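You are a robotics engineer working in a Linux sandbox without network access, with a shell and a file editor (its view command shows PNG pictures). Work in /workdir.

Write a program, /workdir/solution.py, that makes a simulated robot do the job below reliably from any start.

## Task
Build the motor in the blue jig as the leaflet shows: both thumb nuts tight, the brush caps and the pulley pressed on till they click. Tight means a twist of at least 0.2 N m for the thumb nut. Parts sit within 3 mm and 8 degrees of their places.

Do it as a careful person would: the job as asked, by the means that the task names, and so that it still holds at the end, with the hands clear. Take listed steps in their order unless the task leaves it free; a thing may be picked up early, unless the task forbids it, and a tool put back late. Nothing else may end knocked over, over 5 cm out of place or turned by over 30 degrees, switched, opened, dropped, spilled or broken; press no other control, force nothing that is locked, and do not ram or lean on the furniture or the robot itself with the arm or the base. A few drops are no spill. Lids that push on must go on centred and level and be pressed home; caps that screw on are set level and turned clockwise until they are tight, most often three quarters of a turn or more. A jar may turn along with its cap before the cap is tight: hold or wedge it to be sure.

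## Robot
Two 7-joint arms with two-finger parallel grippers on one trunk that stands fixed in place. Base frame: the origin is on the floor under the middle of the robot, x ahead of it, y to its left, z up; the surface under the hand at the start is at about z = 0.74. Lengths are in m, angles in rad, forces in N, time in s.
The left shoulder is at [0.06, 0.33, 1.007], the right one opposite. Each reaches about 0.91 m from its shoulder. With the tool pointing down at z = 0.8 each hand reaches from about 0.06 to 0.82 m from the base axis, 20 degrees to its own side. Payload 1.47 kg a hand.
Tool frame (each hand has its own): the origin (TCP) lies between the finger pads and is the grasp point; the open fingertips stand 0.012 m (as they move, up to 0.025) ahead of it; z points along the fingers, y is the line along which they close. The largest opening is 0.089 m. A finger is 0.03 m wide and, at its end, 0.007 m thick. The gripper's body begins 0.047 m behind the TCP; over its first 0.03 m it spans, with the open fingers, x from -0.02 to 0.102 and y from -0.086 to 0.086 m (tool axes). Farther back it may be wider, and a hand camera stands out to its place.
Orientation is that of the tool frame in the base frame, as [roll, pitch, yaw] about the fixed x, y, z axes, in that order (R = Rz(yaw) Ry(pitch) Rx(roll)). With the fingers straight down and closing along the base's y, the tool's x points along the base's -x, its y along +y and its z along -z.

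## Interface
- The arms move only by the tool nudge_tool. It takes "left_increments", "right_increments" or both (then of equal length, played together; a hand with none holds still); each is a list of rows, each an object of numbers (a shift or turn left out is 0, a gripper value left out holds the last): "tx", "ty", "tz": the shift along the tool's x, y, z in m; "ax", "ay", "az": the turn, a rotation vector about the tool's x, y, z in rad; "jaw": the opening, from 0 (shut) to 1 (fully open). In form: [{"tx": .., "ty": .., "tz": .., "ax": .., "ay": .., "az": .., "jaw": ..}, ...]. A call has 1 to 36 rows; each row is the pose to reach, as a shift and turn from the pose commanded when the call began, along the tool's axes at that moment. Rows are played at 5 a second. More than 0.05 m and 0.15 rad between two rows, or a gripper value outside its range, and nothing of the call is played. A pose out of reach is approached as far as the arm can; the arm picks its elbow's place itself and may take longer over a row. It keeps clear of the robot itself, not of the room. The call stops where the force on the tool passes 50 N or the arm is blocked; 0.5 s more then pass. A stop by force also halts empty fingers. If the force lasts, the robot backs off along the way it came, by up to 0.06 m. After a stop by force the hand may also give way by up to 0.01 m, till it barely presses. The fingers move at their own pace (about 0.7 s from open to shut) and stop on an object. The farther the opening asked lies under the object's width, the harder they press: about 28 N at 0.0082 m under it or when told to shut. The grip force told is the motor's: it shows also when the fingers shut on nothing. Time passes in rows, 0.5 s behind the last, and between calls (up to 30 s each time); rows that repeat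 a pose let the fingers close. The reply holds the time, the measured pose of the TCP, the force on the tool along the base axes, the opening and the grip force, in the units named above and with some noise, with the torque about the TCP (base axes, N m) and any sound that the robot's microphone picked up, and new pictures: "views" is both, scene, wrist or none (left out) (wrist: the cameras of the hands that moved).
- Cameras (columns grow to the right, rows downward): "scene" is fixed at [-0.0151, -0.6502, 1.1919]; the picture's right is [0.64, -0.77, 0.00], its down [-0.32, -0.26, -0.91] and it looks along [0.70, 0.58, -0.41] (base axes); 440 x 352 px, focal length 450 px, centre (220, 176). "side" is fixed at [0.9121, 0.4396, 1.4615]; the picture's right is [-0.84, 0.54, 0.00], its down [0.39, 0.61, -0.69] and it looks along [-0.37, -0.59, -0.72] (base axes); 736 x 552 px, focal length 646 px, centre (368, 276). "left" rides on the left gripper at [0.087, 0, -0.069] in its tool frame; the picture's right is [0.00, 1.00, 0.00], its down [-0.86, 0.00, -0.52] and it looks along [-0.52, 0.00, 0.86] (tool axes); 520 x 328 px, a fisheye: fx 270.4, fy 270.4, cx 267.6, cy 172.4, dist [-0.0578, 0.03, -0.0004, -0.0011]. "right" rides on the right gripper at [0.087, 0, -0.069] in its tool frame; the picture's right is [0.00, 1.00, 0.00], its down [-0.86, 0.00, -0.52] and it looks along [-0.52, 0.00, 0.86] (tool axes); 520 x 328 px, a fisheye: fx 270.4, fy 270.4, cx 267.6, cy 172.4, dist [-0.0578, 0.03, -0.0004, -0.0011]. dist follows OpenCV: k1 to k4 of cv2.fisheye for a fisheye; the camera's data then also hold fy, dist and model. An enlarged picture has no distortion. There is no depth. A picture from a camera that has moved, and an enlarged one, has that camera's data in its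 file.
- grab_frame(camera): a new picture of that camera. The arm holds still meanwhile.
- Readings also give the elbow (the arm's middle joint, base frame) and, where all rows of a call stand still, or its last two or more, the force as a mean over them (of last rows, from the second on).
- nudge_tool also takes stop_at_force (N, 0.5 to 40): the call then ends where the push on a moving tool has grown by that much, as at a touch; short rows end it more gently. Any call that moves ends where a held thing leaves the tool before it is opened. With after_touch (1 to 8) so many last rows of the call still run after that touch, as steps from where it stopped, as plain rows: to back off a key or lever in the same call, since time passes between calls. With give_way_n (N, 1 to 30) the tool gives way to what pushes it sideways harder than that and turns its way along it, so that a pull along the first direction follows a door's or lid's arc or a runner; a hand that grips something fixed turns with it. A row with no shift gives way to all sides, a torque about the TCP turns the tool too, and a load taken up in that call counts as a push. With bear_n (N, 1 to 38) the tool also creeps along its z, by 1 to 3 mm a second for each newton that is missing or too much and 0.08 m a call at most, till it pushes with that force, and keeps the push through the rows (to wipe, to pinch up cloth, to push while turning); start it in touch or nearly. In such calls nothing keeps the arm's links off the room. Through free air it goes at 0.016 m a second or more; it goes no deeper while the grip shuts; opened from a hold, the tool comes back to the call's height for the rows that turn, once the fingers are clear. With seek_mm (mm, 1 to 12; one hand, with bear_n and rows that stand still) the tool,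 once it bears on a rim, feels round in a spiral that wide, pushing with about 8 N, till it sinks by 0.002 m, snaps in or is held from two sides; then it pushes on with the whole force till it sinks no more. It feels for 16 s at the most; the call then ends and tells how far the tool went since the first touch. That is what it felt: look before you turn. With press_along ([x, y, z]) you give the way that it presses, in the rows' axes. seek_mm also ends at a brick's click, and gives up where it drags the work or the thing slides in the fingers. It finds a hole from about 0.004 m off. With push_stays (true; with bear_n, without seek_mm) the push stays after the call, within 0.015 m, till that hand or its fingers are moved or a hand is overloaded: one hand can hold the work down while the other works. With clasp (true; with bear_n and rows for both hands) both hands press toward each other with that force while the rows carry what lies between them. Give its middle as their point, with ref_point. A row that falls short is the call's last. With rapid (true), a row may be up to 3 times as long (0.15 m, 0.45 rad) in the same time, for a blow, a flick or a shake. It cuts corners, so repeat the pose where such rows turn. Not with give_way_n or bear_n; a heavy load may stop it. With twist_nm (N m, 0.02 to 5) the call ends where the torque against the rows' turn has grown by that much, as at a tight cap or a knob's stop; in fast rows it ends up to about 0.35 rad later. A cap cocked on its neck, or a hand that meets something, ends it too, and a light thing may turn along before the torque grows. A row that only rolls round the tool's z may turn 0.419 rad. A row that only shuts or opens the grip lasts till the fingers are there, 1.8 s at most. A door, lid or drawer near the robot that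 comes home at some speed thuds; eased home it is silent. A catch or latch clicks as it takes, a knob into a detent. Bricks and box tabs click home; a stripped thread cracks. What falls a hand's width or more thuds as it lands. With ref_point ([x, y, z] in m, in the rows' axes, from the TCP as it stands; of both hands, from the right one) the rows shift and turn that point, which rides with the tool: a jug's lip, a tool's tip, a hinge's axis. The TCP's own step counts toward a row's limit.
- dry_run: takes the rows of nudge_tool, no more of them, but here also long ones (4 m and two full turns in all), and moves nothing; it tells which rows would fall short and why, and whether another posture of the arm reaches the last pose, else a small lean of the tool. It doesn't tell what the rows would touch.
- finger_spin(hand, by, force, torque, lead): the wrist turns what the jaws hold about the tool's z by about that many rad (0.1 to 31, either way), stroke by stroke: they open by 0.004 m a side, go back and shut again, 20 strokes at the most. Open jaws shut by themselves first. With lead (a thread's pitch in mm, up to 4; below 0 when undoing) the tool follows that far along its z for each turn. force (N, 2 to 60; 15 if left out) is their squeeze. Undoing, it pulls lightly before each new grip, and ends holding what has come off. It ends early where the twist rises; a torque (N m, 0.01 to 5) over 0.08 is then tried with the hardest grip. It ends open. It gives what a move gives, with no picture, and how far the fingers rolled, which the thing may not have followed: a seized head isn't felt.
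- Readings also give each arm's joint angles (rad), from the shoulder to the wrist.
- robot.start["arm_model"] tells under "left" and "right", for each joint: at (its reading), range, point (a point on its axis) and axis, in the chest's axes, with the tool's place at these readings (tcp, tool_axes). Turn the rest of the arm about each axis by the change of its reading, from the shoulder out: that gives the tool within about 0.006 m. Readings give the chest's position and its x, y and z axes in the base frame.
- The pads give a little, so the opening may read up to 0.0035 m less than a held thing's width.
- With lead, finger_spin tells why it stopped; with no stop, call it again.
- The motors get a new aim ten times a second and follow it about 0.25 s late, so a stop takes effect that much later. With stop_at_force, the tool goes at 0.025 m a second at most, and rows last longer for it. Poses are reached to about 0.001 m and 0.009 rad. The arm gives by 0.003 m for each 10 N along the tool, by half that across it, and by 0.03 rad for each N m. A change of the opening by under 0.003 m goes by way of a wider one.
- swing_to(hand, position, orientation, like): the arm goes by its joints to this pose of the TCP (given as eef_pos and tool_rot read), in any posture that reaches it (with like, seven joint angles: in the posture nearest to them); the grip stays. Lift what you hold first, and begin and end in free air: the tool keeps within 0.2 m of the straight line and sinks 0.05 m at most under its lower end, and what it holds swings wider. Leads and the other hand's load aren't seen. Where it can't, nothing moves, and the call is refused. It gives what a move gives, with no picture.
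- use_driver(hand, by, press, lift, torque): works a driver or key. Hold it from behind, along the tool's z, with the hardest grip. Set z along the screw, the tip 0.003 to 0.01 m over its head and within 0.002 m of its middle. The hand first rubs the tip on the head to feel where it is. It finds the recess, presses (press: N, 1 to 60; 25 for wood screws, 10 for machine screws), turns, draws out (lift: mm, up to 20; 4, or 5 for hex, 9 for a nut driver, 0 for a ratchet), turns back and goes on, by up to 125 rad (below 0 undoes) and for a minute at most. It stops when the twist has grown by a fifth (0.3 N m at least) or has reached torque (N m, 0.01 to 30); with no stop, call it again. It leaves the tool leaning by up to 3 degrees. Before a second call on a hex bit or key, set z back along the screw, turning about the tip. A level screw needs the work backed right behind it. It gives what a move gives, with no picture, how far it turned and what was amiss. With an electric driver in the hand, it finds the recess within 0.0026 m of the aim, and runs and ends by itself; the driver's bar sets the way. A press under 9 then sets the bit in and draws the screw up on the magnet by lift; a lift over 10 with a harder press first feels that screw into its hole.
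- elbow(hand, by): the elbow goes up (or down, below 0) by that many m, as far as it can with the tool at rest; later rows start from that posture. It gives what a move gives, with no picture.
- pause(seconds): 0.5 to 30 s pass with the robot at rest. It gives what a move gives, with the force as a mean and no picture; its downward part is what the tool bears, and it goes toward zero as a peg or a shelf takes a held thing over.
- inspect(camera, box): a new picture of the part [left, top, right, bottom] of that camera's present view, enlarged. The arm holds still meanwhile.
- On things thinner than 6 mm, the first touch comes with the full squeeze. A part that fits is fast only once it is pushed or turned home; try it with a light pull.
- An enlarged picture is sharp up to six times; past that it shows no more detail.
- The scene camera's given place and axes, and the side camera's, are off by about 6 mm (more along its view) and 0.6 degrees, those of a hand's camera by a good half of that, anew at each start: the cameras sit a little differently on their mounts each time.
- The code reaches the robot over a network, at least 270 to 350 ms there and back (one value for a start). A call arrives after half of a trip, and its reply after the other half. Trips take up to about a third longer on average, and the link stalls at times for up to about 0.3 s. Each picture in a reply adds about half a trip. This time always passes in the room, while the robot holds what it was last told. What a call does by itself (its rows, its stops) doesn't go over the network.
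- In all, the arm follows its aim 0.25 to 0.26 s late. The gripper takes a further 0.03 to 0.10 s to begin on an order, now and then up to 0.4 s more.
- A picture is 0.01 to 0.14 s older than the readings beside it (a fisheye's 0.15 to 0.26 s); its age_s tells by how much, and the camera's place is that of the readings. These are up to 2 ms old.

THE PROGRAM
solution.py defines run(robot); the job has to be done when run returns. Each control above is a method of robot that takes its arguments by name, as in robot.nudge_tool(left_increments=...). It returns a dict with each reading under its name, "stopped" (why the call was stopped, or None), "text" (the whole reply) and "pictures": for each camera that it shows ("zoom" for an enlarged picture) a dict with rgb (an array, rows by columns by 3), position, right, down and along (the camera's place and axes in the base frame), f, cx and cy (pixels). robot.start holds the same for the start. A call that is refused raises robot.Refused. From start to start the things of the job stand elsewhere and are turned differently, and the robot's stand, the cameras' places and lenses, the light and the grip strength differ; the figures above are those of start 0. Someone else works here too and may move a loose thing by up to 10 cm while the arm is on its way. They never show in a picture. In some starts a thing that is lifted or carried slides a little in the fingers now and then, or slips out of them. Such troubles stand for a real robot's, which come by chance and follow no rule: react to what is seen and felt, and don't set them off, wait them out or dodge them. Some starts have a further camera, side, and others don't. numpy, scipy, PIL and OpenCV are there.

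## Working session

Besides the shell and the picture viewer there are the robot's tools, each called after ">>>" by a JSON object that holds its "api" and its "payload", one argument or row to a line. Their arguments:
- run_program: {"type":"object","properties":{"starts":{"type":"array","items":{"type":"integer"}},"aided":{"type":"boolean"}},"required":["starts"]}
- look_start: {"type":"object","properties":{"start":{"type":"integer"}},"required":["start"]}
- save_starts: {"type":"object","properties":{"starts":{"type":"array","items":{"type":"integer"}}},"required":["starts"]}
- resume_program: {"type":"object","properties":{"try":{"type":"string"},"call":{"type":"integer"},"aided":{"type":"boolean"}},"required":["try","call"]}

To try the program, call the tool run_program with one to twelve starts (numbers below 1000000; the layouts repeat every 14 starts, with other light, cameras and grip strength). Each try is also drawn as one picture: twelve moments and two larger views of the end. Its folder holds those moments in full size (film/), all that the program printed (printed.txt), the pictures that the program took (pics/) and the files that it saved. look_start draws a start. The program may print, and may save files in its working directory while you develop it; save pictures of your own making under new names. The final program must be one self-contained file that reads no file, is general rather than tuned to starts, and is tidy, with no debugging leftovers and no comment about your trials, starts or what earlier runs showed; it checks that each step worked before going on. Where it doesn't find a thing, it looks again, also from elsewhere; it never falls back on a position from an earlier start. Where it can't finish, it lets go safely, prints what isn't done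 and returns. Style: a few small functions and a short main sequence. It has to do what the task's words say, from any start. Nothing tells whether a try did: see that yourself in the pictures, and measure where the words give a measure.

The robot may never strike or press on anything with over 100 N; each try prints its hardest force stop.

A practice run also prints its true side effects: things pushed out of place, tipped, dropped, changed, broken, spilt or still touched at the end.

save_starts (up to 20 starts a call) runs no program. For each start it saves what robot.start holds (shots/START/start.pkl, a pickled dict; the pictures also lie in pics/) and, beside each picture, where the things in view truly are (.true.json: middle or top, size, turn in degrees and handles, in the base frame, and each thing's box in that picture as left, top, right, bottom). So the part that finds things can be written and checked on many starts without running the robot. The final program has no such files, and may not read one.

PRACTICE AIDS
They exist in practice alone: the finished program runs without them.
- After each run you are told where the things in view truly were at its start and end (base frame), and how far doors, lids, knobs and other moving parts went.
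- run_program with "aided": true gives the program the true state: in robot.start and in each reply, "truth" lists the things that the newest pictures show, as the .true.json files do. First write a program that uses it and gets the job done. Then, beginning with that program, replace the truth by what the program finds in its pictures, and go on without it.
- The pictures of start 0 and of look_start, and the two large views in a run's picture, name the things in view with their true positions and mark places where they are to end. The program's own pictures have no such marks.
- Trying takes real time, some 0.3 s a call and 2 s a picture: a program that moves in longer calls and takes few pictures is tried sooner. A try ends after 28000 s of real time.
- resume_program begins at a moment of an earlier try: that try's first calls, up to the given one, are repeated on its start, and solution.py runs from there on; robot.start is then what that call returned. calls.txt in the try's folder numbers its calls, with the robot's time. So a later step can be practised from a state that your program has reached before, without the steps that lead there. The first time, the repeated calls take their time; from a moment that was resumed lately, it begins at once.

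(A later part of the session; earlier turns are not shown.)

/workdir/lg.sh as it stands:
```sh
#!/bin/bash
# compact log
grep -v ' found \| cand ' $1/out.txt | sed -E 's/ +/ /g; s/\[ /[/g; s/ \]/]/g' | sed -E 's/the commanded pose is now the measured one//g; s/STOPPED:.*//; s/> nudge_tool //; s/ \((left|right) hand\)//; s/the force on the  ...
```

>>> {"api": "run_program", "payload": {
  "starts": [0,3,5,7,9,11,2,13]
}}

```text
start 0: the program ran to its end; ended at 1944 s after 774 calls; force stops 0; side effects: none; picture: runs/033_start0/film.png
truly, at the start (base frame, m): studded end bell middle [0.621, 0.004, 0.8], turned 106.0 degrees; bronze bush middle [0.52, 0.153, 0.749], turned 7.0 degrees; bronze bush middle [0.482, 0.066, 0.749], turned 126.0 degrees; oil ring middle [0.417, 0.17, 0.744], turned -154.0 degrees; oil ring middle [0.751, 0.118, 0.744], turned -72.0 degrees; field ring middle [0.665, 0.172, 0.766], turned -85.0 degrees; armature middle [0.877, 0.114, 0.799], turned -122.0 degrees; stud sleeve middle [0.699, 0.047, 0.785], turned -90.0 degrees; stud sleeve middle [0.699, -0.011, 0.785], turned -90.0 degrees; thrust collar middle [0.465, -0.168, 0.744], turned -73.0 degrees; top end bell middle [0.577, -0.287, 0.764], turned -77.0 degrees; thick washer middle [0.583, -0.42, 0.744], turned -113.0 degrees; brush cartridge middle [0.502, -0.191, 0.75], turned 106.0 degrees; thick washer middle [0.488, -0.072, 0.744], turned 15.0 degrees; brush cartridge middle [0.758, -0.275, 0.75], turned -170.0 degrees; thumb nut middle [0.714, -0.386, 0.747], turned 18.0 degrees
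truly, at the end (base frame, m): studded end bell middle [0.565, -0.145, 0.81], turned 90.0 degrees; bronze bush middle [0.565, -0.146, 0.856], turned -26.0 degrees; bronze bush middle [0.565, -0.146, 0.767], turned 155.0 degrees; oil ring middle [0.564, -0.146, 0.764], turned -154.0 degrees; oil ring middle [0.564, -0.146, 0.851], turned -98.0 degrees; field ring middle [0.565, -0.146, 0.788], turned -146.0 degrees; armature middle [0.565, -0.146, 0.819], turned -105.0 degrees; stud sleeve middle [0.564, -0.099, 0.799], turned -15.0 degrees; stud sleeve middle [0.565, -0.191, 0.799], turned -105.0 degrees; thrust collar middle [0.564, -0.146, 0.836], turned -49.0 degrees; top end bell middle [0.565, -0.146, 0.832], turned -90.0 degrees; thick washer middle [0.565, -0.192, 0.851], turned -88.0 degrees; brush cartridge middle [0.606, -0.146, 0.83], turned 90.0 degrees; thick washer middle [0.566, -0.099, 0.851], turned -91.0 degrees; brush cartridge middle [0.524, -0.146, 0.83], turned -91.0 degrees; thumb nut middle [0.565, -0.099, 0.862], turned 114.0 degrees
Looking again, as the oil ring slipped out of the fingers.
Looking again, as the field ring is not where it was.
Looking again, as the thrust collar slipped out of the fingers.
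The motor is built.

start 3: the program ran to its end; ended at 2654 s after 981 calls; force stops 0; side effects: none; picture: runs/033_start3/film.png
truly, at the start (base frame, m): studded end bell middle [0.422, 0.095, 0.8], turned 25.0 degrees; bronze bush middle [0.516, 0.117, 0.749], turned -18.0 degrees; bronze bush middle [0.533, 0.065, 0.749], turned -71.0 degrees; oil ring middle [0.756, 0.272, 0.744], turned -1.0 degrees; oil ring middle [0.781, 0.176, 0.744], turned -141.0 degrees; field ring middle [0.635, 0.17, 0.766], turned 98.0 degrees; armature middle [0.392, -0.029, 0.799], turned 136.0 degrees; stud sleeve middle [0.699, 0.147, 0.785], turned -90.0 degrees; stud sleeve middle [0.699, 0.089, 0.785], turned -90.0 degrees; thrust collar middle [0.596, 0.031, 0.744], turned -123.0 degrees; top end bell middle [0.453, -0.214, 0.764], turned -159.0 degrees; thick washer middle [0.64, -0.178, 0.744], turned 34.0 degrees; brush cartridge middle [0.468, -0.026, 0.75], turned 97.0 degrees; thick washer middle [0.732, -0.221, 0.744], turned -5.0 degrees; brush cartridge middle [0.502, -0.038, 0.75], turned -157.0 degrees; thumb nut middle [0.57, -0.28, 0.747], turned -149.0 degrees
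truly, at the end (base frame, m): studded end bell middle [0.565, -0.044, 0.81], turned 90.0 degrees; bronze bush middle [0.565, -0.044, 0.767], turned -62.0 degrees; bronze bush middle [0.565, -0.045, 0.856], turned -167.0 degrees; oil ring middle [0.564, -0.044, 0.764], turned -76.0 degrees; oil ring middle [0.565, -0.045, 0.851], turned 142.0 degrees; field ring middle [0.565, -0.044, 0.788], turned 25.0 degrees; armature middle [0.565, -0.044, 0.819], turned 137.0 degrees; stud sleeve middle [0.565, -0.09, 0.799], turned -120.0 degrees; stud sleeve middle [0.564, 0.003, 0.799], turned -119.0 degrees; thrust collar middle [0.565, -0.044, 0.836], turned -107.0 degrees; top end bell middle [0.565, -0.045, 0.832], turned 90.0 degrees; thick washer middle [0.565, -0.09, 0.851], turned 48.0 degrees; brush cartridge middle [0.606, -0.045, 0.83], turned 89.0 degrees; thick washer middle [0.565, 0.002, 0.851], turned -26.0 degrees; brush cartridge middle [0.524, -0.044, 0.83], turned 88.0 degrees; thumb nut middle [0.565, -0.09, 0.862], turned 127.0 degrees
Looking again, as no top end bell was found that a hand can bring to its place.
Looking again, as the oil ring slipped out of the fingers.
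Looking again, as the bronze bush slipped out of the fingers.
Looking again, as the thick washer is not where it was.
Looking again, as the brush cap is not where it was.
The motor is built.

start 5: the program ran to its end; ended at 2294 s after 889 calls; force stops 0; side effects: none; picture: runs/033_start5/film.png
truly, at the start (base frame, m): studded end bell middle [0.381, 0.237, 0.8], turned 161.0 degrees; bronze bush middle [0.422, 0.057, 0.749], turned 12.0 degrees; bronze bush middle [0.714, 0.121, 0.749], turned -15.0 degrees; oil ring middle [0.555, 0.239, 0.744], turned -101.0 degrees; oil ring middle [0.625, 0.17, 0.744], turned -94.0 degrees; field ring middle [0.337, 0.131, 0.766], turned 53.0 degrees; armature middle [0.58, 0.044, 0.809], turned -115.0 degrees; stud sleeve middle [0.699, 0.247, 0.785], turned -90.0 degrees; stud sleeve middle [0.699, 0.189, 0.785], turned -90.0 degrees; thrust collar middle [0.647, 0.012, 0.744], turned -136.0 degrees; top end bell middle [0.429, -0.099, 0.764], turned -87.0 degrees; thick washer middle [0.69, 0.006, 0.744], turned -178.0 degrees; brush cartridge middle [0.496, -0.259, 0.75], turned -79.0 degrees; thick washer middle [0.594, -0.164, 0.744], turned 163.0 degrees; brush cartridge middle [0.622, -0.053, 0.75], turned -33.0 degrees; thumb nut middle [0.751, -0.055, 0.747], turned -50.0 degrees
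truly, at the end (base frame, m): studded end bell middle [0.564, 0.054, 0.81], turned -90.0 degrees; bronze bush middle [0.563, 0.054, 0.767], turned -33.0 degrees; bronze bush middle [0.563, 0.054, 0.856], turned 17.0 degrees; oil ring middle [0.564, 0.054, 0.764], turned -144.0 degrees; oil ring middle [0.563, 0.053, 0.851], turned -109.0 degrees; field ring middle [0.564, 0.054, 0.788], turned 8.0 degrees; armature middle [0.563, 0.054, 0.819], turned -128.0 degrees; stud sleeve middle [0.564, 0.009, 0.799], turned -135.0 degrees; stud sleeve middle [0.563, 0.1, 0.799], turned -109.0 degrees; thrust collar middle [0.563, 0.054, 0.836], turned -135.0 degrees; top end bell middle [0.564, 0.054, 0.832], turned 90.0 degrees; thick washer middle [0.564, 0.1, 0.851], turned -178.0 degrees; brush cartridge middle [0.605, 0.054, 0.83], turned -90.0 degrees; thick washer middle [0.564, 0.008, 0.851], turned 178.0 degrees; brush cartridge middle [0.522, 0.053, 0.83], turned -91.0 degrees; thumb nut middle [0.563, 0.1, 0.862], turned 16.0 degrees
Looking again, as the stud sleeve slipped out of the fingers.
Looking again, as the brush cartridge slipped out of the fingers.
Looking again, as the brush cap slipped out of the fingers.
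Looking again, as the pulley slipped out of the fingers.
Looking again, as no pulley was found that a hand can bring to its place.
Not done: the pulley did not get to its place; still to be fitted: pulley.

start 7: the program ran to its end; ended at 1175 s after 537 calls; force stops 0; side effects: none; picture: runs/033_start7/film.png
truly, at the start (base frame, m): studded end bell middle [0.551, 0.042, 0.8], turned -12.0 degrees; bronze bush middle [0.617, 0.166, 0.749], turned -135.0 degrees; bronze bush middle [0.473, -0.117, 0.749], turned -114.0 degrees; oil ring middle [0.436, 0.065, 0.744], turned 129.0 degrees; oil ring middle [0.549, 0.193, 0.744], turned -24.0 degrees; field ring middle [0.702, -0.103, 0.766], turned -60.0 degrees; armature middle [0.787, 0.227, 0.757], turned 124.0 degrees; stud sleeve middle [0.699, 0.097, 0.785], turned -90.0 degrees; stud sleeve middle [0.699, 0.039, 0.785], turned -90.0 degrees; thrust collar middle [0.758, -0.359, 0.744], turned -45.0 degrees; top end bell middle [0.375, -0.096, 0.764], turned 109.0 degrees; thick washer middle [0.652, -0.384, 0.744], turned -161.0 degrees; brush cartridge middle [0.463, -0.436, 0.75], turned -89.0 degrees; thick washer middle [0.584, -0.336, 0.744], turned -79.0 degrees; brush cartridge middle [0.629, -0.146, 0.75], turned -12.0 degrees; thumb nut middle [0.591, -0.241, 0.747], turned -156.0 degrees
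truly, at the end (base frame, m): studded end bell middle [0.564, -0.094, 0.81], turned -90.0 degrees; bronze bush middle [0.617, 0.166, 0.749], turned -135.0 degrees; bronze bush middle [0.564, -0.094, 0.767], turned -53.0 degrees; oil ring middle [0.564, -0.094, 0.764], turned 143.0 degrees; oil ring middle [0.549, 0.193, 0.744], turned -24.0 degrees; field ring middle [0.564, -0.094, 0.788], turned 1.0 degrees; armature middle [0.787, 0.227, 0.757], turned 124.0 degrees; stud sleeve middle [0.699, 0.097, 0.785], turned -90.0 degrees; stud sleeve middle [0.699, 0.039, 0.785], turned -90.0 degrees; thrust collar middle [0.758, -0.359, 0.744], turned -45.0 degrees; top end bell middle [0.44, -0.065, 0.764], turned 97.0 degrees; thick washer middle [0.652, -0.384, 0.744], turned -161.0 degrees; brush cartridge middle [0.463, -0.436, 0.75], turned -89.0 degrees; thick washer middle [0.584, -0.336, 0.744], turned -79.0 degrees; brush cartridge middle [0.629, -0.146, 0.75], turned -12.0 degrees; thumb nut middle [0.591, -0.241, 0.747], turned -156.0 degrees
Looking again, as the field ring slipped out of the fingers.
Looking again, as no field ring was found that a hand can bring to its place.
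Not done: the field ring did not get to its place; still to be fitted: field ring, armature, thrust collar, stud sleeve, stud sleeve, top end bell, oil ring, bronze bush, thick washer, thick washer, thumb nut, thumb nut, brush cartridge, brush cartridge, brush cap, brush cap, pulley.

start 9: the program ran to its end; ended at 3938 s after 1355 calls; force stops 0; side effects: none; picture: runs/033_start9/film.png
truly, at the start (base frame, m): studded end bell middle [0.44, 0.014, 0.8], turned -19.0 degrees; bronze bush middle [0.673, 0.342, 0.749], turned -77.0 degrees; bronze bush middle [0.689, -0.026, 0.749], turned -84.0 degrees; oil ring middle [0.585, 0.13, 0.744], turned 77.0 degrees; oil ring middle [0.811, 0.346, 0.744], turned -89.0 degrees; field ring middle [0.418, 0.285, 0.766], turned 141.0 degrees; armature middle [0.374, 0.113, 0.799], turned 94.0 degrees; stud sleeve middle [0.699, 0.197, 0.785], turned -90.0 degrees; stud sleeve middle [0.699, 0.139, 0.785], turned -90.0 degrees; thrust collar middle [0.639, 0.079, 0.744], turned 153.0 degrees; top end bell middle [0.526, -0.162, 0.764], turned 19.0 degrees; thick washer middle [0.383, -0.079, 0.744], turned 126.0 degrees; brush cartridge middle [0.729, 0.035, 0.75], turned -175.0 degrees; thick washer middle [0.73, -0.073, 0.744], turned -127.0 degrees; brush cartridge middle [0.697, -0.199, 0.75], turned 146.0 degrees; thumb nut middle [0.5, 0.221, 0.747], turned 137.0 degrees
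truly, at the end (base frame, m): studded end bell middle [0.564, 0.006, 0.81], turned -91.0 degrees; bronze bush middle [0.668, -0.02, 0.749], turned -11.0 degrees; bronze bush middle [0.563, 0.006, 0.767], turned -71.0 degrees; oil ring middle [0.564, 0.006, 0.764], turned 70.0 degrees; oil ring middle [0.564, 0.006, 0.772], turned -167.0 degrees; field ring middle [0.564, 0.006, 0.788], turned 70.0 degrees; armature middle [0.563, 0.006, 0.819], turned 78.0 degrees; stud sleeve middle [0.563, -0.04, 0.799], turned -147.0 degrees; stud sleeve middle [0.565, 0.052, 0.799], turned -135.0 degrees; thrust collar middle [0.563, 0.006, 0.836], turned 122.0 degrees; top end bell middle [0.564, 0.006, 0.832], turned -91.0 degrees; thick washer middle [0.383, -0.079, 0.744], turned 126.0 degrees; brush cartridge middle [0.734, 0.037, 0.75], turned -158.0 degrees; thick washer middle [0.73, -0.073, 0.744], turned -127.0 degrees; brush cartridge middle [0.697, -0.199, 0.75], turned 146.0 degrees; thumb nut middle [0.5, 0.221, 0.747], turned 137.0 degrees
Looking again, as the bronze bush slipped out of the fingers.
Looking again, as the oil ring slipped out of the fingers.
Looking again, as the oil ring is not seen at its place.
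Looking again, as the field ring slipped out of the fingers.
Looking again, as the stud sleeve slipped out of the fingers.
Looking again, as no top end bell was found that a hand can bring to its place.
Looking again, as no oil ring was found that a hand can bring to its place.
Not done: the oil ring did not get to its place; still to be fitted: oil ring, bronze bush, thick washer, thick washer, thumb nut, thumb nut, brush cartridge, brush cartridge, brush cap, brush cap, pulley.

start 11: the program ran to its end; ended at 2111 s after 839 calls; force stops 0; side effects: none; picture: runs/033_start11/film.png
truly, at the start (base frame, m): studded end bell middle [0.424, -0.058, 0.8], turned -67.0 degrees; bronze bush middle [0.598, 0.074, 0.749], turned -142.0 degrees; bronze bush middle [0.539, 0.021, 0.749], turned -92.0 degrees; oil ring middle [0.764, 0.209, 0.744], turned -115.0 degrees; oil ring middle [0.361, 0.147, 0.744], turned 107.0 degrees; field ring middle [0.49, 0.141, 0.766], turned 59.0 degrees; armature middle [0.608, 0.136, 0.799], turned 112.0 degrees; stud sleeve middle [0.699, 0.097, 0.785], turned -90.0 degrees; stud sleeve middle [0.699, 0.039, 0.785], turned -90.0 degrees; thrust collar middle [0.659, 0.104, 0.744], turned 115.0 degrees; top end bell middle [0.452, -0.215, 0.764], turned 98.0 degrees; thick washer middle [0.47, -0.362, 0.744], turned 85.0 degrees; brush cartridge middle [0.613, -0.176, 0.75], turned -52.0 degrees; thick washer middle [0.492, -0.319, 0.744], turned 180.0 degrees; brush cartridge middle [0.641, -0.116, 0.75], turned 171.0 degrees; thumb nut middle [0.688, -0.269, 0.747], turned 117.0 degrees
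truly, at the end (base frame, m): studded end bell middle [0.564, -0.096, 0.81], turned -90.0 degrees; bronze bush middle [0.564, -0.096, 0.856], turned -161.0 degrees; bronze bush middle [0.564, -0.096, 0.767], turned -17.0 degrees; oil ring middle [0.564, -0.097, 0.851], turned -144.0 degrees; field ring middle [0.564, -0.096, 0.788], turned 12.0 degrees; armature middle [0.564, -0.096, 0.819], turned 71.0 degrees; stud sleeve middle [0.564, -0.142, 0.799], turned -119.0 degrees; stud sleeve middle [0.564, -0.051, 0.799], turned -90.0 degrees; thrust collar middle [0.564, -0.097, 0.836], turned 172.0 degrees; top end bell middle [0.564, -0.097, 0.832], turned 90.0 degrees; thick washer middle [0.565, -0.142, 0.851], turned 54.0 degrees; brush cartridge middle [0.523, -0.096, 0.83], turned 90.0 degrees; thick washer middle [0.564, -0.05, 0.851], turned -150.0 degrees; brush cartridge middle [0.605, -0.097, 0.83], turned 90.0 degrees; thumb nut middle [0.564, -0.05, 0.862], turned -177.0 degrees; brush cap middle [0.523, -0.097, 0.838], turned 89.0 degrees
Looking again, as the armature slipped out of the fingers.
Looking again, as no top end bell was found that a hand can bring to its place.
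Looking again, as the bronze bush slipped out of the fingers.
Looking again, as the thick washer slipped out of the fingers.
Looking again, as the thumb nut slipped out of the fingers.
The motor is built.

start 2: the program ran to its end; ended at 1698 s after 612 calls; force stops 0; side effects: none; picture: runs/033_start2/film.png
truly, at the start (base frame, m): studded end bell middle [0.425, 0.087, 0.8], turned 112.0 degrees; bronze bush middle [0.517, -0.183, 0.749], turned -121.0 degrees; bronze bush middle [0.688, -0.231, 0.749], turned 60.0 degrees; oil ring middle [0.54, 0.018, 0.744], turned -86.0 degrees; oil ring middle [0.78, 0.217, 0.744], turned 147.0 degrees; field ring middle [0.59, 0.09, 0.766], turned 5.0 degrees; armature middle [0.75, -0.008, 0.799], turned 77.0 degrees; stud sleeve middle [0.699, 0.097, 0.785], turned -90.0 degrees; stud sleeve middle [0.699, 0.039, 0.785], turned -90.0 degrees; thrust collar middle [0.619, -0.205, 0.744], turned -49.0 degrees; top end bell middle [0.443, -0.061, 0.764], turned 77.0 degrees; thick washer middle [0.671, -0.061, 0.744], turned -29.0 degrees; brush cartridge middle [0.552, -0.306, 0.75], turned 82.0 degrees; thick washer middle [0.427, -0.398, 0.744], turned -154.0 degrees; brush cartridge middle [0.443, -0.2, 0.75], turned 8.0 degrees; thumb nut middle [0.764, -0.336, 0.747], turned -64.0 degrees
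truly, at the end (base frame, m): studded end bell middle [0.565, -0.094, 0.81], turned 90.0 degrees; bronze bush middle [0.564, -0.094, 0.767], turned -61.0 degrees; bronze bush middle [0.688, -0.231, 0.749], turned 60.0 degrees; oil ring middle [0.565, -0.093, 0.764], turned -100.0 degrees; oil ring middle [0.78, 0.217, 0.744], turned 147.0 degrees; field ring middle [0.565, -0.094, 0.788], turned -39.0 degrees; armature middle [0.564, -0.094, 0.819], turned 122.0 degrees; stud sleeve middle [0.565, -0.14, 0.799], turned -120.0 degrees; stud sleeve middle [0.565, -0.048, 0.799], turned -90.0 degrees; thrust collar middle [0.565, -0.094, 0.836], turned -64.0 degrees; top end bell middle [0.407, 0.834, 0.764], turned -42.0 degrees; thick washer middle [0.671, -0.061, 0.744], turned -29.0 degrees; brush cartridge middle [0.552, -0.306, 0.75], turned 82.0 degrees; thick washer middle [0.427, -0.398, 0.744], turned -154.0 degrees; brush cartridge middle [0.443, -0.2, 0.75], turned 8.0 degrees; thumb nut middle [0.764, -0.336, 0.747], turned -64.0 degrees
Looking again, as no top end bell was found that a hand can bring to its place.
Not done: the top end bell did not get to its place; still to be fitted: top end bell, oil ring, bronze bush, thick washer, thick washer, thumb nut, thumb nut, brush cartridge, brush cartridge, brush cap, brush cap, pulley.

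start 13: the program ran to its end; ended at 1648 s after 630 calls; force stops 2, the hardest at 52 N; side effects: none; picture: runs/033_start13/film.png
truly, at the start (base frame, m): studded end bell middle [0.597, 0.143, 0.8], turned 172.0 degrees; bronze bush middle [0.401, -0.039, 0.749], turned -3.0 degrees; bronze bush middle [0.44, 0.047, 0.749], turned -102.0 degrees; oil ring middle [0.762, 0.295, 0.744], turned 73.0 degrees; oil ring middle [0.453, -0.006, 0.744], turned 166.0 degrees; field ring middle [0.484, 0.285, 0.766], turned 40.0 degrees; armature middle [0.75, 0.246, 0.799], turned 143.0 degrees; stud sleeve middle [0.699, 0.197, 0.785], turned -90.0 degrees; stud sleeve middle [0.699, 0.139, 0.785], turned -90.0 degrees; thrust collar middle [0.763, -0.112, 0.744], turned -90.0 degrees; top end bell middle [0.541, -0.172, 0.764], turned -85.0 degrees; thick washer middle [0.593, -0.075, 0.744], turned 143.0 degrees; brush cartridge middle [0.713, -0.113, 0.75], turned 174.0 degrees; thick washer middle [0.661, -0.108, 0.744], turned -78.0 degrees; brush cartridge middle [0.451, -0.27, 0.75], turned -101.0 degrees; thumb nut middle [0.466, -0.075, 0.747], turned -172.0 degrees
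truly, at the end (base frame, m): studded end bell middle [0.565, 0.005, 0.81], turned 90.0 degrees; bronze bush middle [0.37, -0.041, 0.75], turned 20.0 degrees; bronze bush middle [0.565, 0.005, 0.775], turned -157.0 degrees; oil ring middle [0.762, 0.295, 0.744], turned 73.0 degrees; oil ring middle [0.453, -0.006, 0.744], turned 166.0 degrees; field ring middle [0.484, 0.285, 0.766], turned 40.0 degrees; armature middle [0.75, 0.246, 0.799], turned 143.0 degrees; stud sleeve middle [0.699, 0.197, 0.785], turned -90.0 degrees; stud sleeve middle [0.699, 0.139, 0.785], turned -90.0 degrees; thrust collar middle [0.763, -0.112, 0.744], turned -90.0 degrees; top end bell middle [0.541, -0.172, 0.764], turned -85.0 degrees; thick washer middle [0.394, -0.122, 0.744], turned 53.0 degrees; brush cartridge middle [0.713, -0.113, 0.75], turned 174.0 degrees; thick washer middle [0.661, -0.108, 0.744], turned -78.0 degrees; brush cartridge middle [0.451, -0.27, 0.75], turned -101.0 degrees; thumb nut middle [0.466, -0.075, 0.747], turned -172.0 degrees
Looking again, as the bronze bush slipped out of the fingers.
Looking again, as no bronze bush was found that a hand can bring to its place.
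Looking again, as the bronze bush does not go in.
Looking again, as the bronze bush does not go in.
Looking again, as the bronze bush does not go in.
Looking again, as the left hand was stopped in row 14 (left hand): the force on the tool passed its limit at 52 N (the readings are from after the stop); the commanded pose is now the measured one.
Looking again, as the right hand was stopped in row 11 (right hand): the force on the tool passed its limit at 50 N (the readings are from after the stop); the commanded pose is now the measured one.
Looking again, as the bronze bush does not go in.
Looking again, as the bronze bush does not go in.
Not done: the bronze bush did not get to its place; still to be fitted: bronze bush, oil ring, field ring, armature, thrust collar, stud sleeve, stud sleeve, top end bell, oil ring, bronze bush, thick washer, thick washer, thumb nut, thumb nut, brush cartridge, brush cartridge, brush cap, brush cap, pulley.
```

```bash
cd /workdir; cat ld.py ex.py; echo; echo ==== 13; ./lg.sh runs/033_start13 | cut -c1-200 | sed -n 1,70p
```

```text
import pickle,glob,numpy as np,cv2,sys
from PIL import Image
def run_dir(n): return sorted(glob.glob('runs/%03d_*'%n))[0] if n>=0 else sorted(glob.glob('runs/*'))[n]
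def load(n): return pickle.load(open(run_dir(n)+'/log.pkl','rb'))
def tile(ims,out='v/a.png',cols=4,scale=1,labels=None):
    ims=[cv2.resize(np.ascontiguousarray(i),None,fx=scale,fy=scale,interpolation=cv2.INTER_AREA if scale<1 else cv2.INTER_CUBIC) for i in ims]
    h=max(i.shape[0] for i in ims);w=max(i.shape[1] for i in ims); cols=min(cols,len(ims))
    M=np.zeros((h*((len(ims)+cols-1)//cols),w*cols,3),np.uint8)
    for k,i in enumerate(ims):
        if i.ndim==2: i=np.dstack([i]*3)
        if labels: cv2.putText(i,str(labels[k]),(3,14),0,0.5,(255,255,0),1,cv2.LINE_AA)
        M[(k//cols)*h:(k//cols)*h+i.shape[0],(k%cols)*w:(k%cols)*w+i.shape[1]]=i
    Image.fromarray(M).save(out)
np.set_printoptions(precision=4,suppress=True,linewidth=160)
def ray(p,uv):
    q=(np.atleast_2d(uv)-[p['cx'],p['cy']])/p['f']
    if p.get('model')=='fisheye':
        td=np.hypot(*q.T); t=td.copy(); k=p['dist']
        for _ in range(10): t=td/(1+k[0]*t**2+k[1]*t**4+k[2]*t**6+k[3]*t**8)
        c=np.c_[q*(np.sin(t)/td)[:,None],np.cos(t)]
    else: c=np.c_[q,np.ones(len(q))]
    return c@np.array([p['right'],p['down'],p['along']])
def onz(p,uv,z):
    d=ray(p,np.array(uv,float)); return p['position']+d*((z-p['position'][2])/d[:,2])[:,None]
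def views(d):
    import lib
    out=[]
    with open(d+'/views.pkl','rb') as f:
        while True:
            try: q,c,t,o=pickle.load(f)
            except EOFError: break
            out.append((q,c,t,o))
    class L:
        def __len__(s): return len(out)
        def __getitem__(s,i):
            if isinstance(i,slice): return [s[k] for k in range(len(out))[i]]
            q,c,t,o=out[i]; v=lib.View(dict(q,rgb=cv2.imdecode(q['rgb'],1)[...,::-1]),c,t,o); v.n=i; return v
    return L()
def u8(a): return np.ascontiguousarray(np.clip(a,0,255).astype(np.uint8))
def draw(v,items,others=(),zoom=1,crop=None,gamma=1):
    import lib
    im=cv2.resize(u8(255*(v.rgb/255)**gamma),None,fx=zoom,fy=zoom,interpolation=cv2.INTER_CUBIC); allp=[]
    for k,(kind,T) in enumerate(items):
        X,n=lib.outline(v,kind,T,others); uv=(v.project(lib.carry(T,X))+.5)*zoom-.5; allp.append(uv)
        for u in uv: cv2.circle(im,tuple(np.rint(u*16).astype(int)),10,(255,0,255),-1,cv2.LINE_AA,4)
    if crop:
        c=np.vstack(allp); c=(c.min(0)+c.max(0))/2; im=cv2.getRectSubPix(im,(crop,crop),tuple(map(float,c)))
    return im
def sdir(s): return ('runs/008_start%d' if s in(0,1,7) else 'runs/009_start%d')%s
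# offline: redo the recorded searches of a run
from mock import *
def exams(d):
    V=views(d)
    for f in sorted(glob.glob(d+'/exam*.pkl'),key=lambda f:int(re.search(r'exam(\d+)',f)[1])):
        S=pickle.load(open(f,'rb')); b=bench_of(0); restore(b,S); n=S['point'] if np.isscalar(S['point']) else 4
        yield b,K[S['kind']],S['point'],lambda:V[S['view']-n:S['view']],S['view']-1
def lies(b,kind,spot,W):
    b.close_views=lambda *a:W; return b.examine(kind,spot)
lib.keep=lambda *a:0
tilt=lambda P:round(np.degrees(np.arccos(np.clip(P[2,2],-1,1))))
def wide(b,W): x,y=b.jig.place[:2,3]; return Chart(W,b.table,(x-FRONT,y-500),(FAR,y+500))
fm=lambda N:[(round(float(m),2),*q.round().astype(int).tolist()) for m,q in N[:4]]
if __name__=='__main__':
  for d in sys.argv[1:]:
    d,*only=d.split(':')
    for b,kind,p,W,n in exams('runs/'+d):
        if only and str(n) not in only and not ('news' in only and np.size(p)<3): continue
        L=[]; lib.log=lambda *a: L.append('%.2f/%.2f'%a[2:4]) if 'lean' in a[0] else None; t=time.time()
        if np.size(p)==1: print(n,kind.name,'wide',fm(b.news(wide(b,W()),kind,21)))
        elif len(p)==2: print(n,kind.name,'news',fm(b.news(Chart(W(),b.table,np.maximum(p-150,b.corner),p+150),kind,140)),round(time.time()-t))
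        else:
            s,th=lies(b,kind,p,W()); print(n,kind.name,'lies',round(s,2),th and (th.middle.round(),tilt(th.place)),*L,round(time.time()-t),flush=True)

==== 13
[0 c0 v1] jig [(np.float64(0.5125436883060219), array([562., 8., 747.]))]
[55 c27 v13] cramped [2.42 1.16 -1.84 2.34 1.29 1.18 2.01]
[69 c34 v15] jig [563.92 5.34 740.02 0. 0. 90.06]
[135 c75 v35] missing []
[135 c75 v35] STEP thick washer right 2.57 grip [-7. 26.7 0. 0.] from [592. -76. 740. 0. 0. 90.] to [394. -123. 740. 0. 0. 0.] real 240
[174 c79 v36] sight 0.97 [0.71 0.11 0. 0. 0. 0.]
[177 c80 v36] at [-0.02 0.15 -0.48 -0.21 -0.11 -0.13]
[178 c82 v37] held 17.6 0.99 [0.08 0.32 -0.46 0.16 -0.13 -0.04]
[186 c85 v38] load 0.98 [-0.03 -0.02 -0. 0. 0. 0.] slid 0.98 [-0. -0.02 0.03 -0. -0. 0.]
[192 c87 v38] ["row 6: F
[192 c87 v38] down -0.0 [0.47 1.08] [0.6 0.1 0.8]
[195 c89 v38] STEP studded end bell left 1.57 grip [-46. 112.68 0. 90.] from [596. 143. 740. 0. 0. -8.] to [564. 5. 750. 0. 0. -90.] real 288
[205 c92 v39] sight 0.87 [0.29 0.62 0. 0. 0. 0.08]
[209 c93 v39] at [0.13 1.12 -1.1 -0.03 0.11 -0.23]
[210 c95 v40] held 5.3 0.89 [0. -0.55 -1.35 -0.07 -0.05 -0.05]
[218 c98 v41] load 0.85 [-0.45 0.14 0. 0. 0. 0.22] slid 0.9 [-0.48 -0.09 -0.38 -0.12 0.22 0.02]
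[225 c100 v41] down 0.0 [0.32 -0.29] [0.4 1.4 1.9]
[231 c104 v42] motor 0.87 [-0.77 -0.78 -0.24]
[231 c104 v42] sits 0.84 [-0.22 0.16 -0.22]
[231 c104 v42] STEP bronze bush left 1.52 grip [0. 36.26 0. 0.] from [440. 48. 740. 0. 0. -30.] to [565. 5. 758. 0. 0. -75.] real 328
[236 c106 v43] sight 0.98 [1.53 0.54 0. 0. 0. 0.]
[238 c107 v43] at [0.23 1.5 0.28 -0.09 0. -0.09]
[240 c109 v44] held 22.0 0.98 [-0.19 0.43 0.18 0.06 -0.02 -0.1]
[242 c110 v44] DROP row 14 of 16 call 2
[247 c111 v44] ['heard: thud'] 
[248 c112 v44] TROUBLE the bronze bush slipped out of the fingers
[268 c120 v48] seen 0.58 0.58 [-0.9 -0.5 -2.8 -4.9 6.5 -0.7]
[286 c128 v52] news [(1.34, [686.0, 122.0, 754.0])]
[305 c136 v56] lean bronze bush 0.25 0.75 [685.57 115.47 743.66 -0.2 68.21 89.42]
[305 c136 v56] lean bronze bush 0.17 0.7 [685.33 133.37 748.73 179.82 67.43 89.34]
[305 c136 v56] lean bronze bush 0.23 0.79 [689.09 116.62 738.15 -1.35 76.71 92.93]
[305 c136 v56] lean bronze bush 0.26 0.78 [688.26 135.08 741.33 177.36 70.46 92.7]
[305 c136 v56] lean bronze bush 0.24 0.76 [687.74 134.42 745.82 177.04 67.39 87.27]
[305 c136 v56] lean bronze bush 0.22 0.79 [687.93 117.78 737.8 -3.01 67.75 86.92]
[305 c136 v56] lost 0.0 None
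[335 c144 v60] news [(0.8, [560.0, 5.0, 784.0])]
[354 c152 v64] lean bronze bush 0.9 0.7 [561.6 12.27 770.45 -4.53 62.04 -80.25]
[354 c152 v64] lean bronze bush 0.55 0.64 [566.31 -4.28 778. -173.13 61.15 -67.29]
[354 c152 v64] lean bronze bush 0.55 0.56 [565.11 6.64 768.19 3.62 -8.52 -0.61]
[354 c152 v64] lean bronze bush 0.51 0.54 [560.62 6.11 786.82 -176.02 -11.14 -0.68]
[354 c152 v64] lean bronze bush 0.53 0.35 [547.91 9.07 782.8 8.04 67.44 -7.81]
[354 c152 v64] lean bronze bush 0.46 0.31 [564.02 4.49 790.32 172.36 59.98 -25.23]
[354 c152 v64] lost 0.89 (array([564., 5., 775.]), 62)
[389 c161 v68] miss [5.62 -1.95 0.22 -0.09 -0.11 -0.3] [0.4 -0.2 0.6]
[439 c194 v84] missing ['bronze bush']
[468 c202 v88] lean bronze bush 0.79 0.83 [400.73 -38.96 738.98 0.72 -1.12 0.]
[468 c202 v88] lean bronze bush 0.51 0.73 [401.97 -40.01 758.6 -176.3 6.7 -0.05]
[468 c202 v88] lean bronze bush 0.57 0.76 [400.16 -36.93 759.64 -161.52 0.33 -179.63]
[468 c202 v88] lean bronze bush 0.65 0.82 [400.7 -41.3 740.33 8.65 0.83 -179.84]
[468 c202 v88] lean bronze bush 0.56 0.8 [400.35 -45. 740.16 9.27 22.4 112.35]
[468 c202 v88] lean bronze bush 0.5 0.75 [400.52 -36.88 758.82 -171.78 18.08 111.98]
[468 c202 v88] closer bronze bush 0.8 0.77 [400.73 -38.96 740.02 0.72 -1.12 0.]
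[503 c211 v92] lean bronze bush 0.28 0.46 [714.67 199.46 748.5 -3.11 79.61 174.32]
[503 c211 v92] lean bronze bush 0.22 0.48 [695.95 200.41 750.06 176.43 80.35 175.64]
[503 c211 v92] lean bronze bush 0.27 0.47 [714.08 194.76 747.39 -32.28 78.79 120.29]
[503 c211 v92] lean bronze bush 0.26 0.45 [697.18 202.03 748.8 141.27 74.55 116.27]
[503 c211 v92] lean bronze bush 0.28 0.52 [703.38 192.44 740.45 179.49 85.93 -179.98]
[503 c211 v92] lean bronze bush 0.23 0.55 [721.26 192.72 737.94 -0.5 81.88 179.4]
[503 c211 v92] closer bronze bush 0.33 0.28 [714.67 199.46 748.5 -3.11 79.61 174.32]
[531 c219 v96] lean bronze bush 0.3 0.55 [711.16 115.4 738.85 0.02 82.76 90.53]
[531 c219 v96] lean bronze bush 0.31 0.54 [711.25 133.64 739.49 -179.9 81.02 87.29]
[531 c219 v96] lean bronze bush 0.27 0.55 [710.91 117.36 736.78 0.14 69.85 89.57]
[531 c219 v96] lean bronze bush 0.2 0.55 [711.2 134.59 743.59 -179.8 68.99 89.76]
[531 c219 v96] lean bronze bush 0.23 0.55 [710.91 117.45 736.57 0.13 69.15 89.83]
[531 c219 v96] lean bronze bush 0.22 0.56 [711.63 135.06 741.83 -179.56 66.16 85.45]
[531 c219 v96] closer bronze bush 0.31 0.0 None
[582 c240 v106] missing ['bronze bush']
[646 c277 v124] missing ['bronze bush']
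[674 c285 v128] lean bronze bush 0.36 0.5 [714.83 136.87 746.17 -8.94 79.75 147.17]
[674 c285 v128] lean bronze bush 0.27 0.49 [697.57 144.44 747.97 170.76 79.83 147.74]
```

```bash
cd /workdir && echo ==== 7; ./lg.sh runs/033_start7 | cut -c1-200 | sed -n '/DROP/,$p' | grep -v ' lean ' | head -50; echo ==== 5;  ./lg.sh runs/033_start5 | cut -c1-200 | sed -n '/STEP pulley/,$p' | grep -v ' lean ' | head -50
```

```text
==== 7
[327 c145 v54] DROP row 0 of 9 call 3
[331 c146 v54] ['heard: thud'] 
[332 c147 v54] TROUBLE the field ring slipped out of the fingers
[352 c155 v58] seen 0.6 0.23 [0.1 1. -0.4 -0. 0.6 -0.]
[371 c163 v62] news [(0.53, [447.0, -64.0, 748.0])]
[390 c171 v66] lost 0.0 None
[421 c179 v70] news []
[486 c220 v90] news [(0.55, [450.0, -61.0, 748.0])]
[512 c229 v94] lost 0.11 (array([455., -78., 772.]), 23)
[558 c250 v104] news [(0.52, [448.0, -62.0, 748.0])]
[583 c259 v108] lost 0.14 (array([440., -62., 770.]), 87)
[621 c278 v117] miss [-0.75 -2.7 -4.15 0.09 0.11 0.06] [0.8 0.7 0.3]
[622 c279 v117] cramped [-2.93 -0.58 2.47 1.42 0.36 1.27 -3.06]
[661 c301 v126] news [(0.57, [449.0, -63.0, 748.0])]
[687 c310 v130] lost 0.0 None
[719 c325 v137] cramped [-2.49 0.65 2.79 2.63 -0.23 1.14 3.06]
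[733 c331 v138] cramped [-3.03 0.62 2.78 2.62 -0.23 1.12 3.06]
[754 c341 v141] cramped [-2.78 -0.76 2.33 1.2 0.53 1.39 2.58]
[793 c363 v150] missing ['top end bell', 'field ring']
[846 c372 v154] closer top end bell 0.71 0.63 [439.43 -65. 740.05 0.04 0.01 96.67]
[920 c394 v163] miss [5.28 1.08 -1.25 0.32 0.11 0.] [-0.1 -0.1 -0.2]
[921 c396 v164] missing ['field ring']
[988 c434 v182] missing ['field ring']
[1056 c475 v202] missing ['field ring']
[1099 c496 v212] missing ['field ring']
[1111 c500 v213] miss [-0.28 4.62 2.05 0.09 0. -0.21] [0.6 0.2 -0.6]
[1168 c536 v230] missing ['field ring']
[1174 c537 v230] real 1494.08
==== 5
[1895 c748 v273] STEP pulley left 1.63 grip [0. 26.61 0. 0.] from [630. 292. 740. 0. 0. 0.] to [563. 53. 868. 0. 0. -30.] real 3442
[1903 c750 v274] sight 0.98 [1.1 -0.15 0. 0. 0. 0.]
[1906 c751 v274] at [0.16 0.17 0.22 -0.09 -0.29 0.17]
[1907 c753 v275] held 23.3 1.0 [0.26 -0.06 0.22 -0.36 0.13 0.14]
[1914 c756 v276] load 1.0 [-0.03 -0.01 0. 0. 0. -0.] slid 0.99 [-0.03 -0.02 0.05 -0.02 0.18 0.]
[1914 c757 v277] guide shaft 1.0 [0.82 -0.]
[1914 c757 v277] DROP row 2 of 5 call 3
[1918 c758 v277] ['heard: thud'] 
[1919 c759 v277] TROUBLE the pulley slipped out of the fingers
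[1940 c767 v281] seen 0.42 0.18 [1.7 -1.4 -1.4 -10.7 -15.5 2.]
[1959 c775 v285] news [(1.15, [613.0, 131.0, 748.0])]
[1977 c783 v289] lost 0.89 (array([610., 131., 752.]), 90)
[2025 c794 v294] miss [2.71 2.78 3.6 -0.09 0.11 0.03] [0.3 -0.1 0.4]
[2073 c825 v309] missing ['pulley']
[2100 c833 v313] closer pulley 0.47 0.0 None
[2130 c842 v317] closer pulley 0.45 0.28 [806.29 490.7 752.22 -179.95 88.15 -92.53]
[2160 c851 v321] closer pulley 0.43 0.0 None
[2188 c859 v325] closer pulley 0.42 0.21 [807.36 -393.26 746.86 -12.45 -10.7 1.12]
[2235 c880 v335] missing ['pulley']
[2259 c888 v339] closer pulley 0.48 0.9 [618.42 129.01 751.73 -172.13 89.89 -6.32]
[2294 c889 v339] real 4033.2
```

```bash
cd /workdir && echo ==== 9; ./lg.sh runs/033_start9 | cut -c1-170 | sed -n '/STEP oil/,/STEP armature/p' | grep -v ' lean \| at \[\| sight\| held' | head -50; echo ...; ./lg.sh runs/033_start9 | cut -c1-170 | sed -n '/TOSS/,/sits/p' | grep  'TOSS\|lost\|news\|STEP\|TROUBLE\|closer' ; for s in 3 11 0 5; do echo == $s; ./lg.sh runs/033_start$s | cut -c1-170 | sed -n '/TOSS/,/sits/p' | grep  'TOSS\|lost\|news\|STEP\|TROUBLE\|closer'; done; echo == 13; ./lg.sh runs/033_start13 | cut -c1-170 | sed -n '/no bronze/,$p' | grep -v ' lean \| at \[\| sight\| held\|missing\|closer' | head -40
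```

```text
==== 9
[372 c151 v61] STEP oil ring left 2.56 grip [0. 26.02 0. 0.] from [584. 130. 740. 0. 0. -45.] to [564. 5. 760. 0. 0. -60.] real 486
[397 c161 v64] load 0.93 [-0.06 -0.01 0. 0. 0. 0.] slid 0.94 [0.26 -0.05 0.4 -0.26 0.34 -0.]
[400 c162 v64] DROP row 0 of 11 call 4
[403 c164 v64] TROUBLE the oil ring slipped out of the fingers
[426 c173 v68] seen 0.55 0.5 [-1.3 1.6 6.5 -9.3 -5.6 0.7]
[445 c181 v72] news []
[464 c189 v76] news [(0.34, [699.0, 142.0, 838.0]), (0.24, [697.0, 193.0, 850.0])]
[482 c197 v80] lost 0.31 (array([702., 135., 849.]), 90)
[521 c205 v84] lost 0.23 (array([707., 201., 838.]), 77)
[597 c246 v104] news [(1.77, [672.0, 348.0, 748.0]), (1.07, [902.0, -242.0, 748.0]), (0.29, [566.0, -287.0, 748.0])]
[623 c255 v108] lost 0.08 (array([674., 339., 749.]), 20)
[655 c264 v112] lost 0.34 (array([903., -231., 757.]), 72)
[688 c272 v116] lost 0.27 (array([558., -299., 757.]), 89)
[741 c293 v126] news []
[809 c331 v144] news [(1.62, [671.0, 346.0, 748.0]), (0.7, [924.0, 283.0, 748.0]), (0.31, [901.0, -240.0, 748.0])]
[835 c340 v148] lost 0.0 None
[862 c348 v152] lost 0.0 (array([928., 287., 757.]), 90)
[889 c357 v156] lost 0.0 None
[889 c357 v156] STEP oil ring left 6.1 grip [3.73 29.69 -20. 0.] from [810. 346. 740. 0. 0. 0.] to [442. 2. 740. 0. 0. -60.] real 1109
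[922 c366 v159] load 0.9 [-0.02 0.02 -0. 0. 0. -0.] slid 0.95 [0.24 0.03 0.85 0.32 0.61 0.]
[927 c368 v159] ["row 5: F
[927 c368 v159] down -0.2 [-0.98 0.55] [-1.2 -1. 0.]
[930 c370 v159] STEP oil ring left 2.34 grip [0. 26.02 0. 0.] from [442. 2. 740. 0. 0. -45.] to [564. 5. 760. 0. 0. -60.] real 1144
[946 c379 v162] load 0.95 [-0.06 -0.01 -0. -0. 0. 0.] slid 0.96 [0.16 -0. 0.26 0.23 0.2 0.]
[953 c381 v162] down 8.1 [0.02 0.43] [-2. -0.4 4.8]
[959 c385 v163] motor 0.86 [-1.19 0.14 -0.06]
[959 c385 v163] sits 0.4 [4.09 1.26 0.]
[965 c387 v164] motor 0.86 [-0.37 0.74 -0.01]
[965 c387 v164] sits 0.35 [0.53 -0.3 -0.]
[965 c387 v164] TROUBLE the oil ring is not seen at its place
[983 c395 v168] seen 0.75 0.48 [1.4 -0.6 7.6 0.5 0.8 0.]
[983 c395 v168] STEP oil ring left 4.16 grip [0. 26.02 0. 0.] from [564. 7. 767. -1. -0. -60.] to [563. 5. 760. 0. 0. -60.] real 1206
[1001 c403 v171] load 0.78 [-0. -0.02 0. 0. 0. 0.] slid 0.97 [0.15 0.09 0.5 0.56 0.9 0.01]
[1007 c405 v171] down 8.02 [-0.61 0.99] [0.2 -0.1 3.6]
[1013 c409 v172] motor 0.81 [-0.58 -1.09 -0.45]
[1013 c409 v172] sits 0.43 [3.34 3.74 0.]
[1019 c411 v173] motor 0.88 [0.22 0.03 -0.59]
[1019 c411 v173] sits 0.44 [-0.02 2.22 -0.]
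[1019 c411 v173] STEP field ring left 1.64 grip [0. 41.2 0. 0.] from [417. 285. 740. 0. 0. 0.] to [564. 6. 762. 0. 0. -76.] real 1252
[1033 c417 v175] DROP row 3 of 20 call 2
[1036 c418 v175] ['heard: thud'] 
[1037 c419 v175] TROUBLE the field ring slipped out of the fingers
[1058 c427 v179] news [(1.0, [424.0, 284.0, 766.0])]
[1076 c435 v183] lost 0.84 (array([424., 284., 766.]), 0)
[1076 c435 v183] STEP field ring left 1.7 grip [0. 41.2 0. 0.] from [424. 284. 740. 0. 0. -0.] to [564. 6. 762. 0. 0. -76.] real 1321
[1103 c443 v186] load 0.67 [0.12 -0.07 -0. 0. 0. 0.] slid 0.72 [0.92 -0.43 0.41 -0.48 -0.28 0.]
[1103 c443 v186] wide 0.73 [0.9 -0.43 0.4 -0.47 -0.29 0.]
[1110 c445 v186] down -0.1 [0.61 -0.27] [-0.6 0. -0.4]
[1116 c449 v187] motor 0.86 [-0.34 0.01 -0.32]
[1116 c449 v187] sits 0.77 [0.07 -0.24 -0.]
...
[1271 c517 v210] TOSS 0.75 150.0
[1330 c537 v216] news []
[1405 c582 v236] news []
[1458 c604 v246] news []
[1529 c641 v264] news [(1.01, [906.0, -266.0, 748.0])]
[1557 c649 v268] lost 0.21 (array([891., -257., 801.]), 64)
[1696 c700 v292] closer top end bell 0.33 0.21 [786.38 -164.95 775.38 57.67 44.25 62.38]
[1743 c709 v296] closer top end bell 0.33 0.25 [776.95 501.84 764.66 15.29 -47.79 164.6]
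[1786 c718 v300] closer top end bell 0.3 0.3 [834.17 -102.87 789.91 139.75 0.26 -102.23]
[1840 c727 v304] closer oil ring 0.45 0.28 [810.51 441.02 762.97 -14.62 75.42 103.81]
[1875 c736 v308] closer oil ring 0.38 0.28 [800.73 -194.42 757.01 -0.7 81.24 1.28]
[1908 c744 v312] closer oil ring 0.38 0.29 [800.4 -146.92 757.1 -0.96 82.76 0.97]
[1945 c753 v316] closer oil ring 0.36 0.21 [796.4 507.36 757.32 -1.44 88.91 6.43]
[2050 c783 v330] closer oil ring 0.35 0.23 [606.26 379.93 762.34 3.61 85.13 -3.92]
[2176 c830 v352] closer top end bell 0.32 0.31 [782.06 509.31 761.92 29.84 -43.53 143.02]
[2229 c839 v356] closer top end bell 0.32 0.22 [784.92 -169.63 764. 34.05 41.46 42.95]
[2272 c847 v360] closer top end bell 0.31 0.25 [813.41 -101.42 779.99 56.85 0.42 -173.37]
[2326 c857 v364] closer oil ring 0.48 0.27 [804.28 453.68 757.31 -0.98 88.49 -178.13]
[2361 c866 v368] closer oil ring 0.42 0.21 [812.36 -355.39 763.71 -20.81 80.1 89.63]
[2394 c874 v372] closer oil ring 0.39 0.3 [810.42 -60.62 757.22 -2.42 85.59 -88.99]
[2433 c883 v376] closer oil ring 0.38 0.39 [792.77 61.25 757.22 -0.72 85.36 1.26]
[2581 c933 v400] closer top end bell 0.68 0.7 [701.22 10.11 739.84 0.02 0.15 46.99]
[2630 c941 v404] closer oil ring 0.51 0.39 [822.06 447.26 757.2 -0.08 84.88 -98.4]
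[2680 c951 v408] closer oil ring 0.39 0.27 [801.69 -192.62 757.01 2.39 81.24 4.36]
[2719 c960 v412] closer oil ring 0.38 0.25 [805.88 157.36 754.28 -2.76 58.12 128.28]
[2757 c969 v416] closer oil ring 0.37 0.28 [799.45 -143.2 757.1 -2.19 82.71 -0.23]
[2757 c969 v416] STEP top end bell right 4.4 grip [-2.82 47.48 -10. 0.] from [701. 10. 740. 0. 0. 47.] to [564. 6. 808. 0. 0. 89.] real 3802
== 3
[462 c208 v73] TOSS 1.54 150.0
[506 c225 v79] news []
[574 c266 v99] news []
[625 c288 v109] news []
[696 c326 v127] news []
[821 c376 v151] closer top end bell 0.33 0.0 None
[865 c385 v155] closer top end bell 0.31 0.19 [936.98 155.39 793.5 144.79 -2.95 -67.05]
[906 c394 v159] closer top end bell 0.31 0.27 [811.32 -119.49 803.7 -179.74 1.27 44.76]
[953 c403 v163] closer top end bell 0.31 0.24 [873.15 119.41 787.74 146.52 3.39 47.05]
[1157 c471 v195] closer top end bell 0.36 0.23 [769.98 -233.41 768.76 36.77 43.08 34.87]
[1199 c479 v199] closer top end bell 0.34 0.24 [768.98 -237.97 765.89 25.93 44.47 37.34]
[1242 c487 v203] closer top end bell 0.32 0.28 [763.12 -137.01 772.54 22.82 -51.1 153.41]
[1385 c537 v227] closer top end bell 0.31 0.23 [769.81 -233.41 768.84 34.23 44. 31.89]
[1427 c545 v231] closer top end bell 0.3 0.0 None
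[1637 c613 v263] closer top end bell 0.35 0.71 [449.19 -101.46 789.62 175.4 5.93 2.54]
[1691 c622 v267] closer brush cartridge 0.53 0.75 [405.54 12.21 739.6 0.19 0.16 -68.26]
[1691 c622 v267] STEP top end bell right 9.92 grip [-0. 2.94 70. -90.] from [449. -101. 790. 175. 6. 3.] to [405. 139. 781. 60. 0. 90.] real 2997
[1785 c645 v274] news [(1.0, [441.0, 140.0, 760.0])]
[1808 c653 v278] lost 0.61 (array([441., 140., 764.]), 0)
[1808 c653 v278] STEP top end bell left 1.47 grip [0. 45.2 0. 0.] from [441. 140. 740. 0. -0. -97.] to [565. -45. 808. 0. 0. -90.] real 3120
== 11
[478 c204 v73] TOSS 0.34 156.0
[535 c223 v79] news []
[615 c270 v99] news [(1.46, [911.0, -361.0, 748.0])]
[646 c279 v103] lost 0.0 None
[706 c301 v113] news []
[781 c339 v131] news [(0.25, [917.0, -433.0, 748.0])]
[809 c347 v135] lost 0.25 (array([908., -452., 779.]), 145)
[948 c398 v159] closer top end bell 0.36 0.22 [835.23 -150.83 796.95 175.08 2.87 154.15]
[990 c406 v163] closer top end bell 0.35 0.25 [919.31 -320.3 789.82 177.86 11.9 86.52]
[1213 c480 v195] closer top end bell 0.33 0.23 [829.05 -208.29 785.18 40.46 -44.07 -135.47]
[1360 c532 v219] closer top end bell 0.67 0.6 [314.04 -265.49 739.6 -0.14 0. 162.84]
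[1360 c532 v219] STEP top end bell right 2.52 grip [0. 45.2 0. 0.] from [314. -265. 740. 0. -0. -17.] to [564. -96. 808. 0. 0. 90.] real 2169
== 0
[629 c262 v97] TOSS 1.05 150.0
[674 c279 v103] news []
[739 c320 v123] news [(1.62, [895.0, -450.0, 748.0])]
[772 c329 v127] lost 0.2 (array([881., -452., 766.]), 173)
[833 c351 v137] news []
[919 c393 v155] news [(0.22, [724.0, -614.0, 748.0])]
[947 c401 v159] lost 0.14 (array([727., -600., 768.]), 148)
[1089 c451 v183] closer top end bell 0.37 0.32 [777.54 -229.79 763.27 26.2 -48.5 146.02]
[1315 c523 v215] closer top end bell 0.46 0.66 [312.75 -556.1 765.02 37.29 -48.04 29.58]
[1315 c523 v215] STEP top end bell right 8.49 grip [0. 45.2 0. 0.] from [313. -556. 765. 37. -48. 30.] to [564. -146. 808. 0. 0. 90.] real 2052
== 5
[483 c224 v78] TOSS 0.51 150.0
[532 c242 v84] news []
[599 c283 v104] news [(0.42, [915.0, 280.0, 748.0]), (0.28, [911.0, 211.0, 748.0])]
[630 c292 v108] lost 0.08 (array([904., 272., 765.]), 178)
[659 c300 v112] lost 0.0 None
[719 c322 v122] news []
[790 c360 v140] news []
[911 c410 v164] closer top end bell 0.32 0.27 [785.89 -164.42 764.05 35.71 -48.34 149.22]
[952 c418 v168] closer top end bell 0.31 0.0 None
[995 c426 v172] closer top end bell 0.3 0.36 [815.83 -43.08 772.99 36.35 54.79 2.23]
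[1042 c434 v176] closer top end bell 0.3 0.38 [829.11 -93.61 822.82 175.32 11.78 41.7]
[1257 c503 v208] closer top end bell 0.72 0.7 [642.07 215.01 739.7 -0.3 -0.11 164.48]
[1257 c503 v208] STEP top end bell left 1.55 grip [0. 45.2 0. 0.] from [642. 215. 740. 0. 0. -16.] to [564. 56. 808. 0. 0. -89.] real 2159
== 13
```

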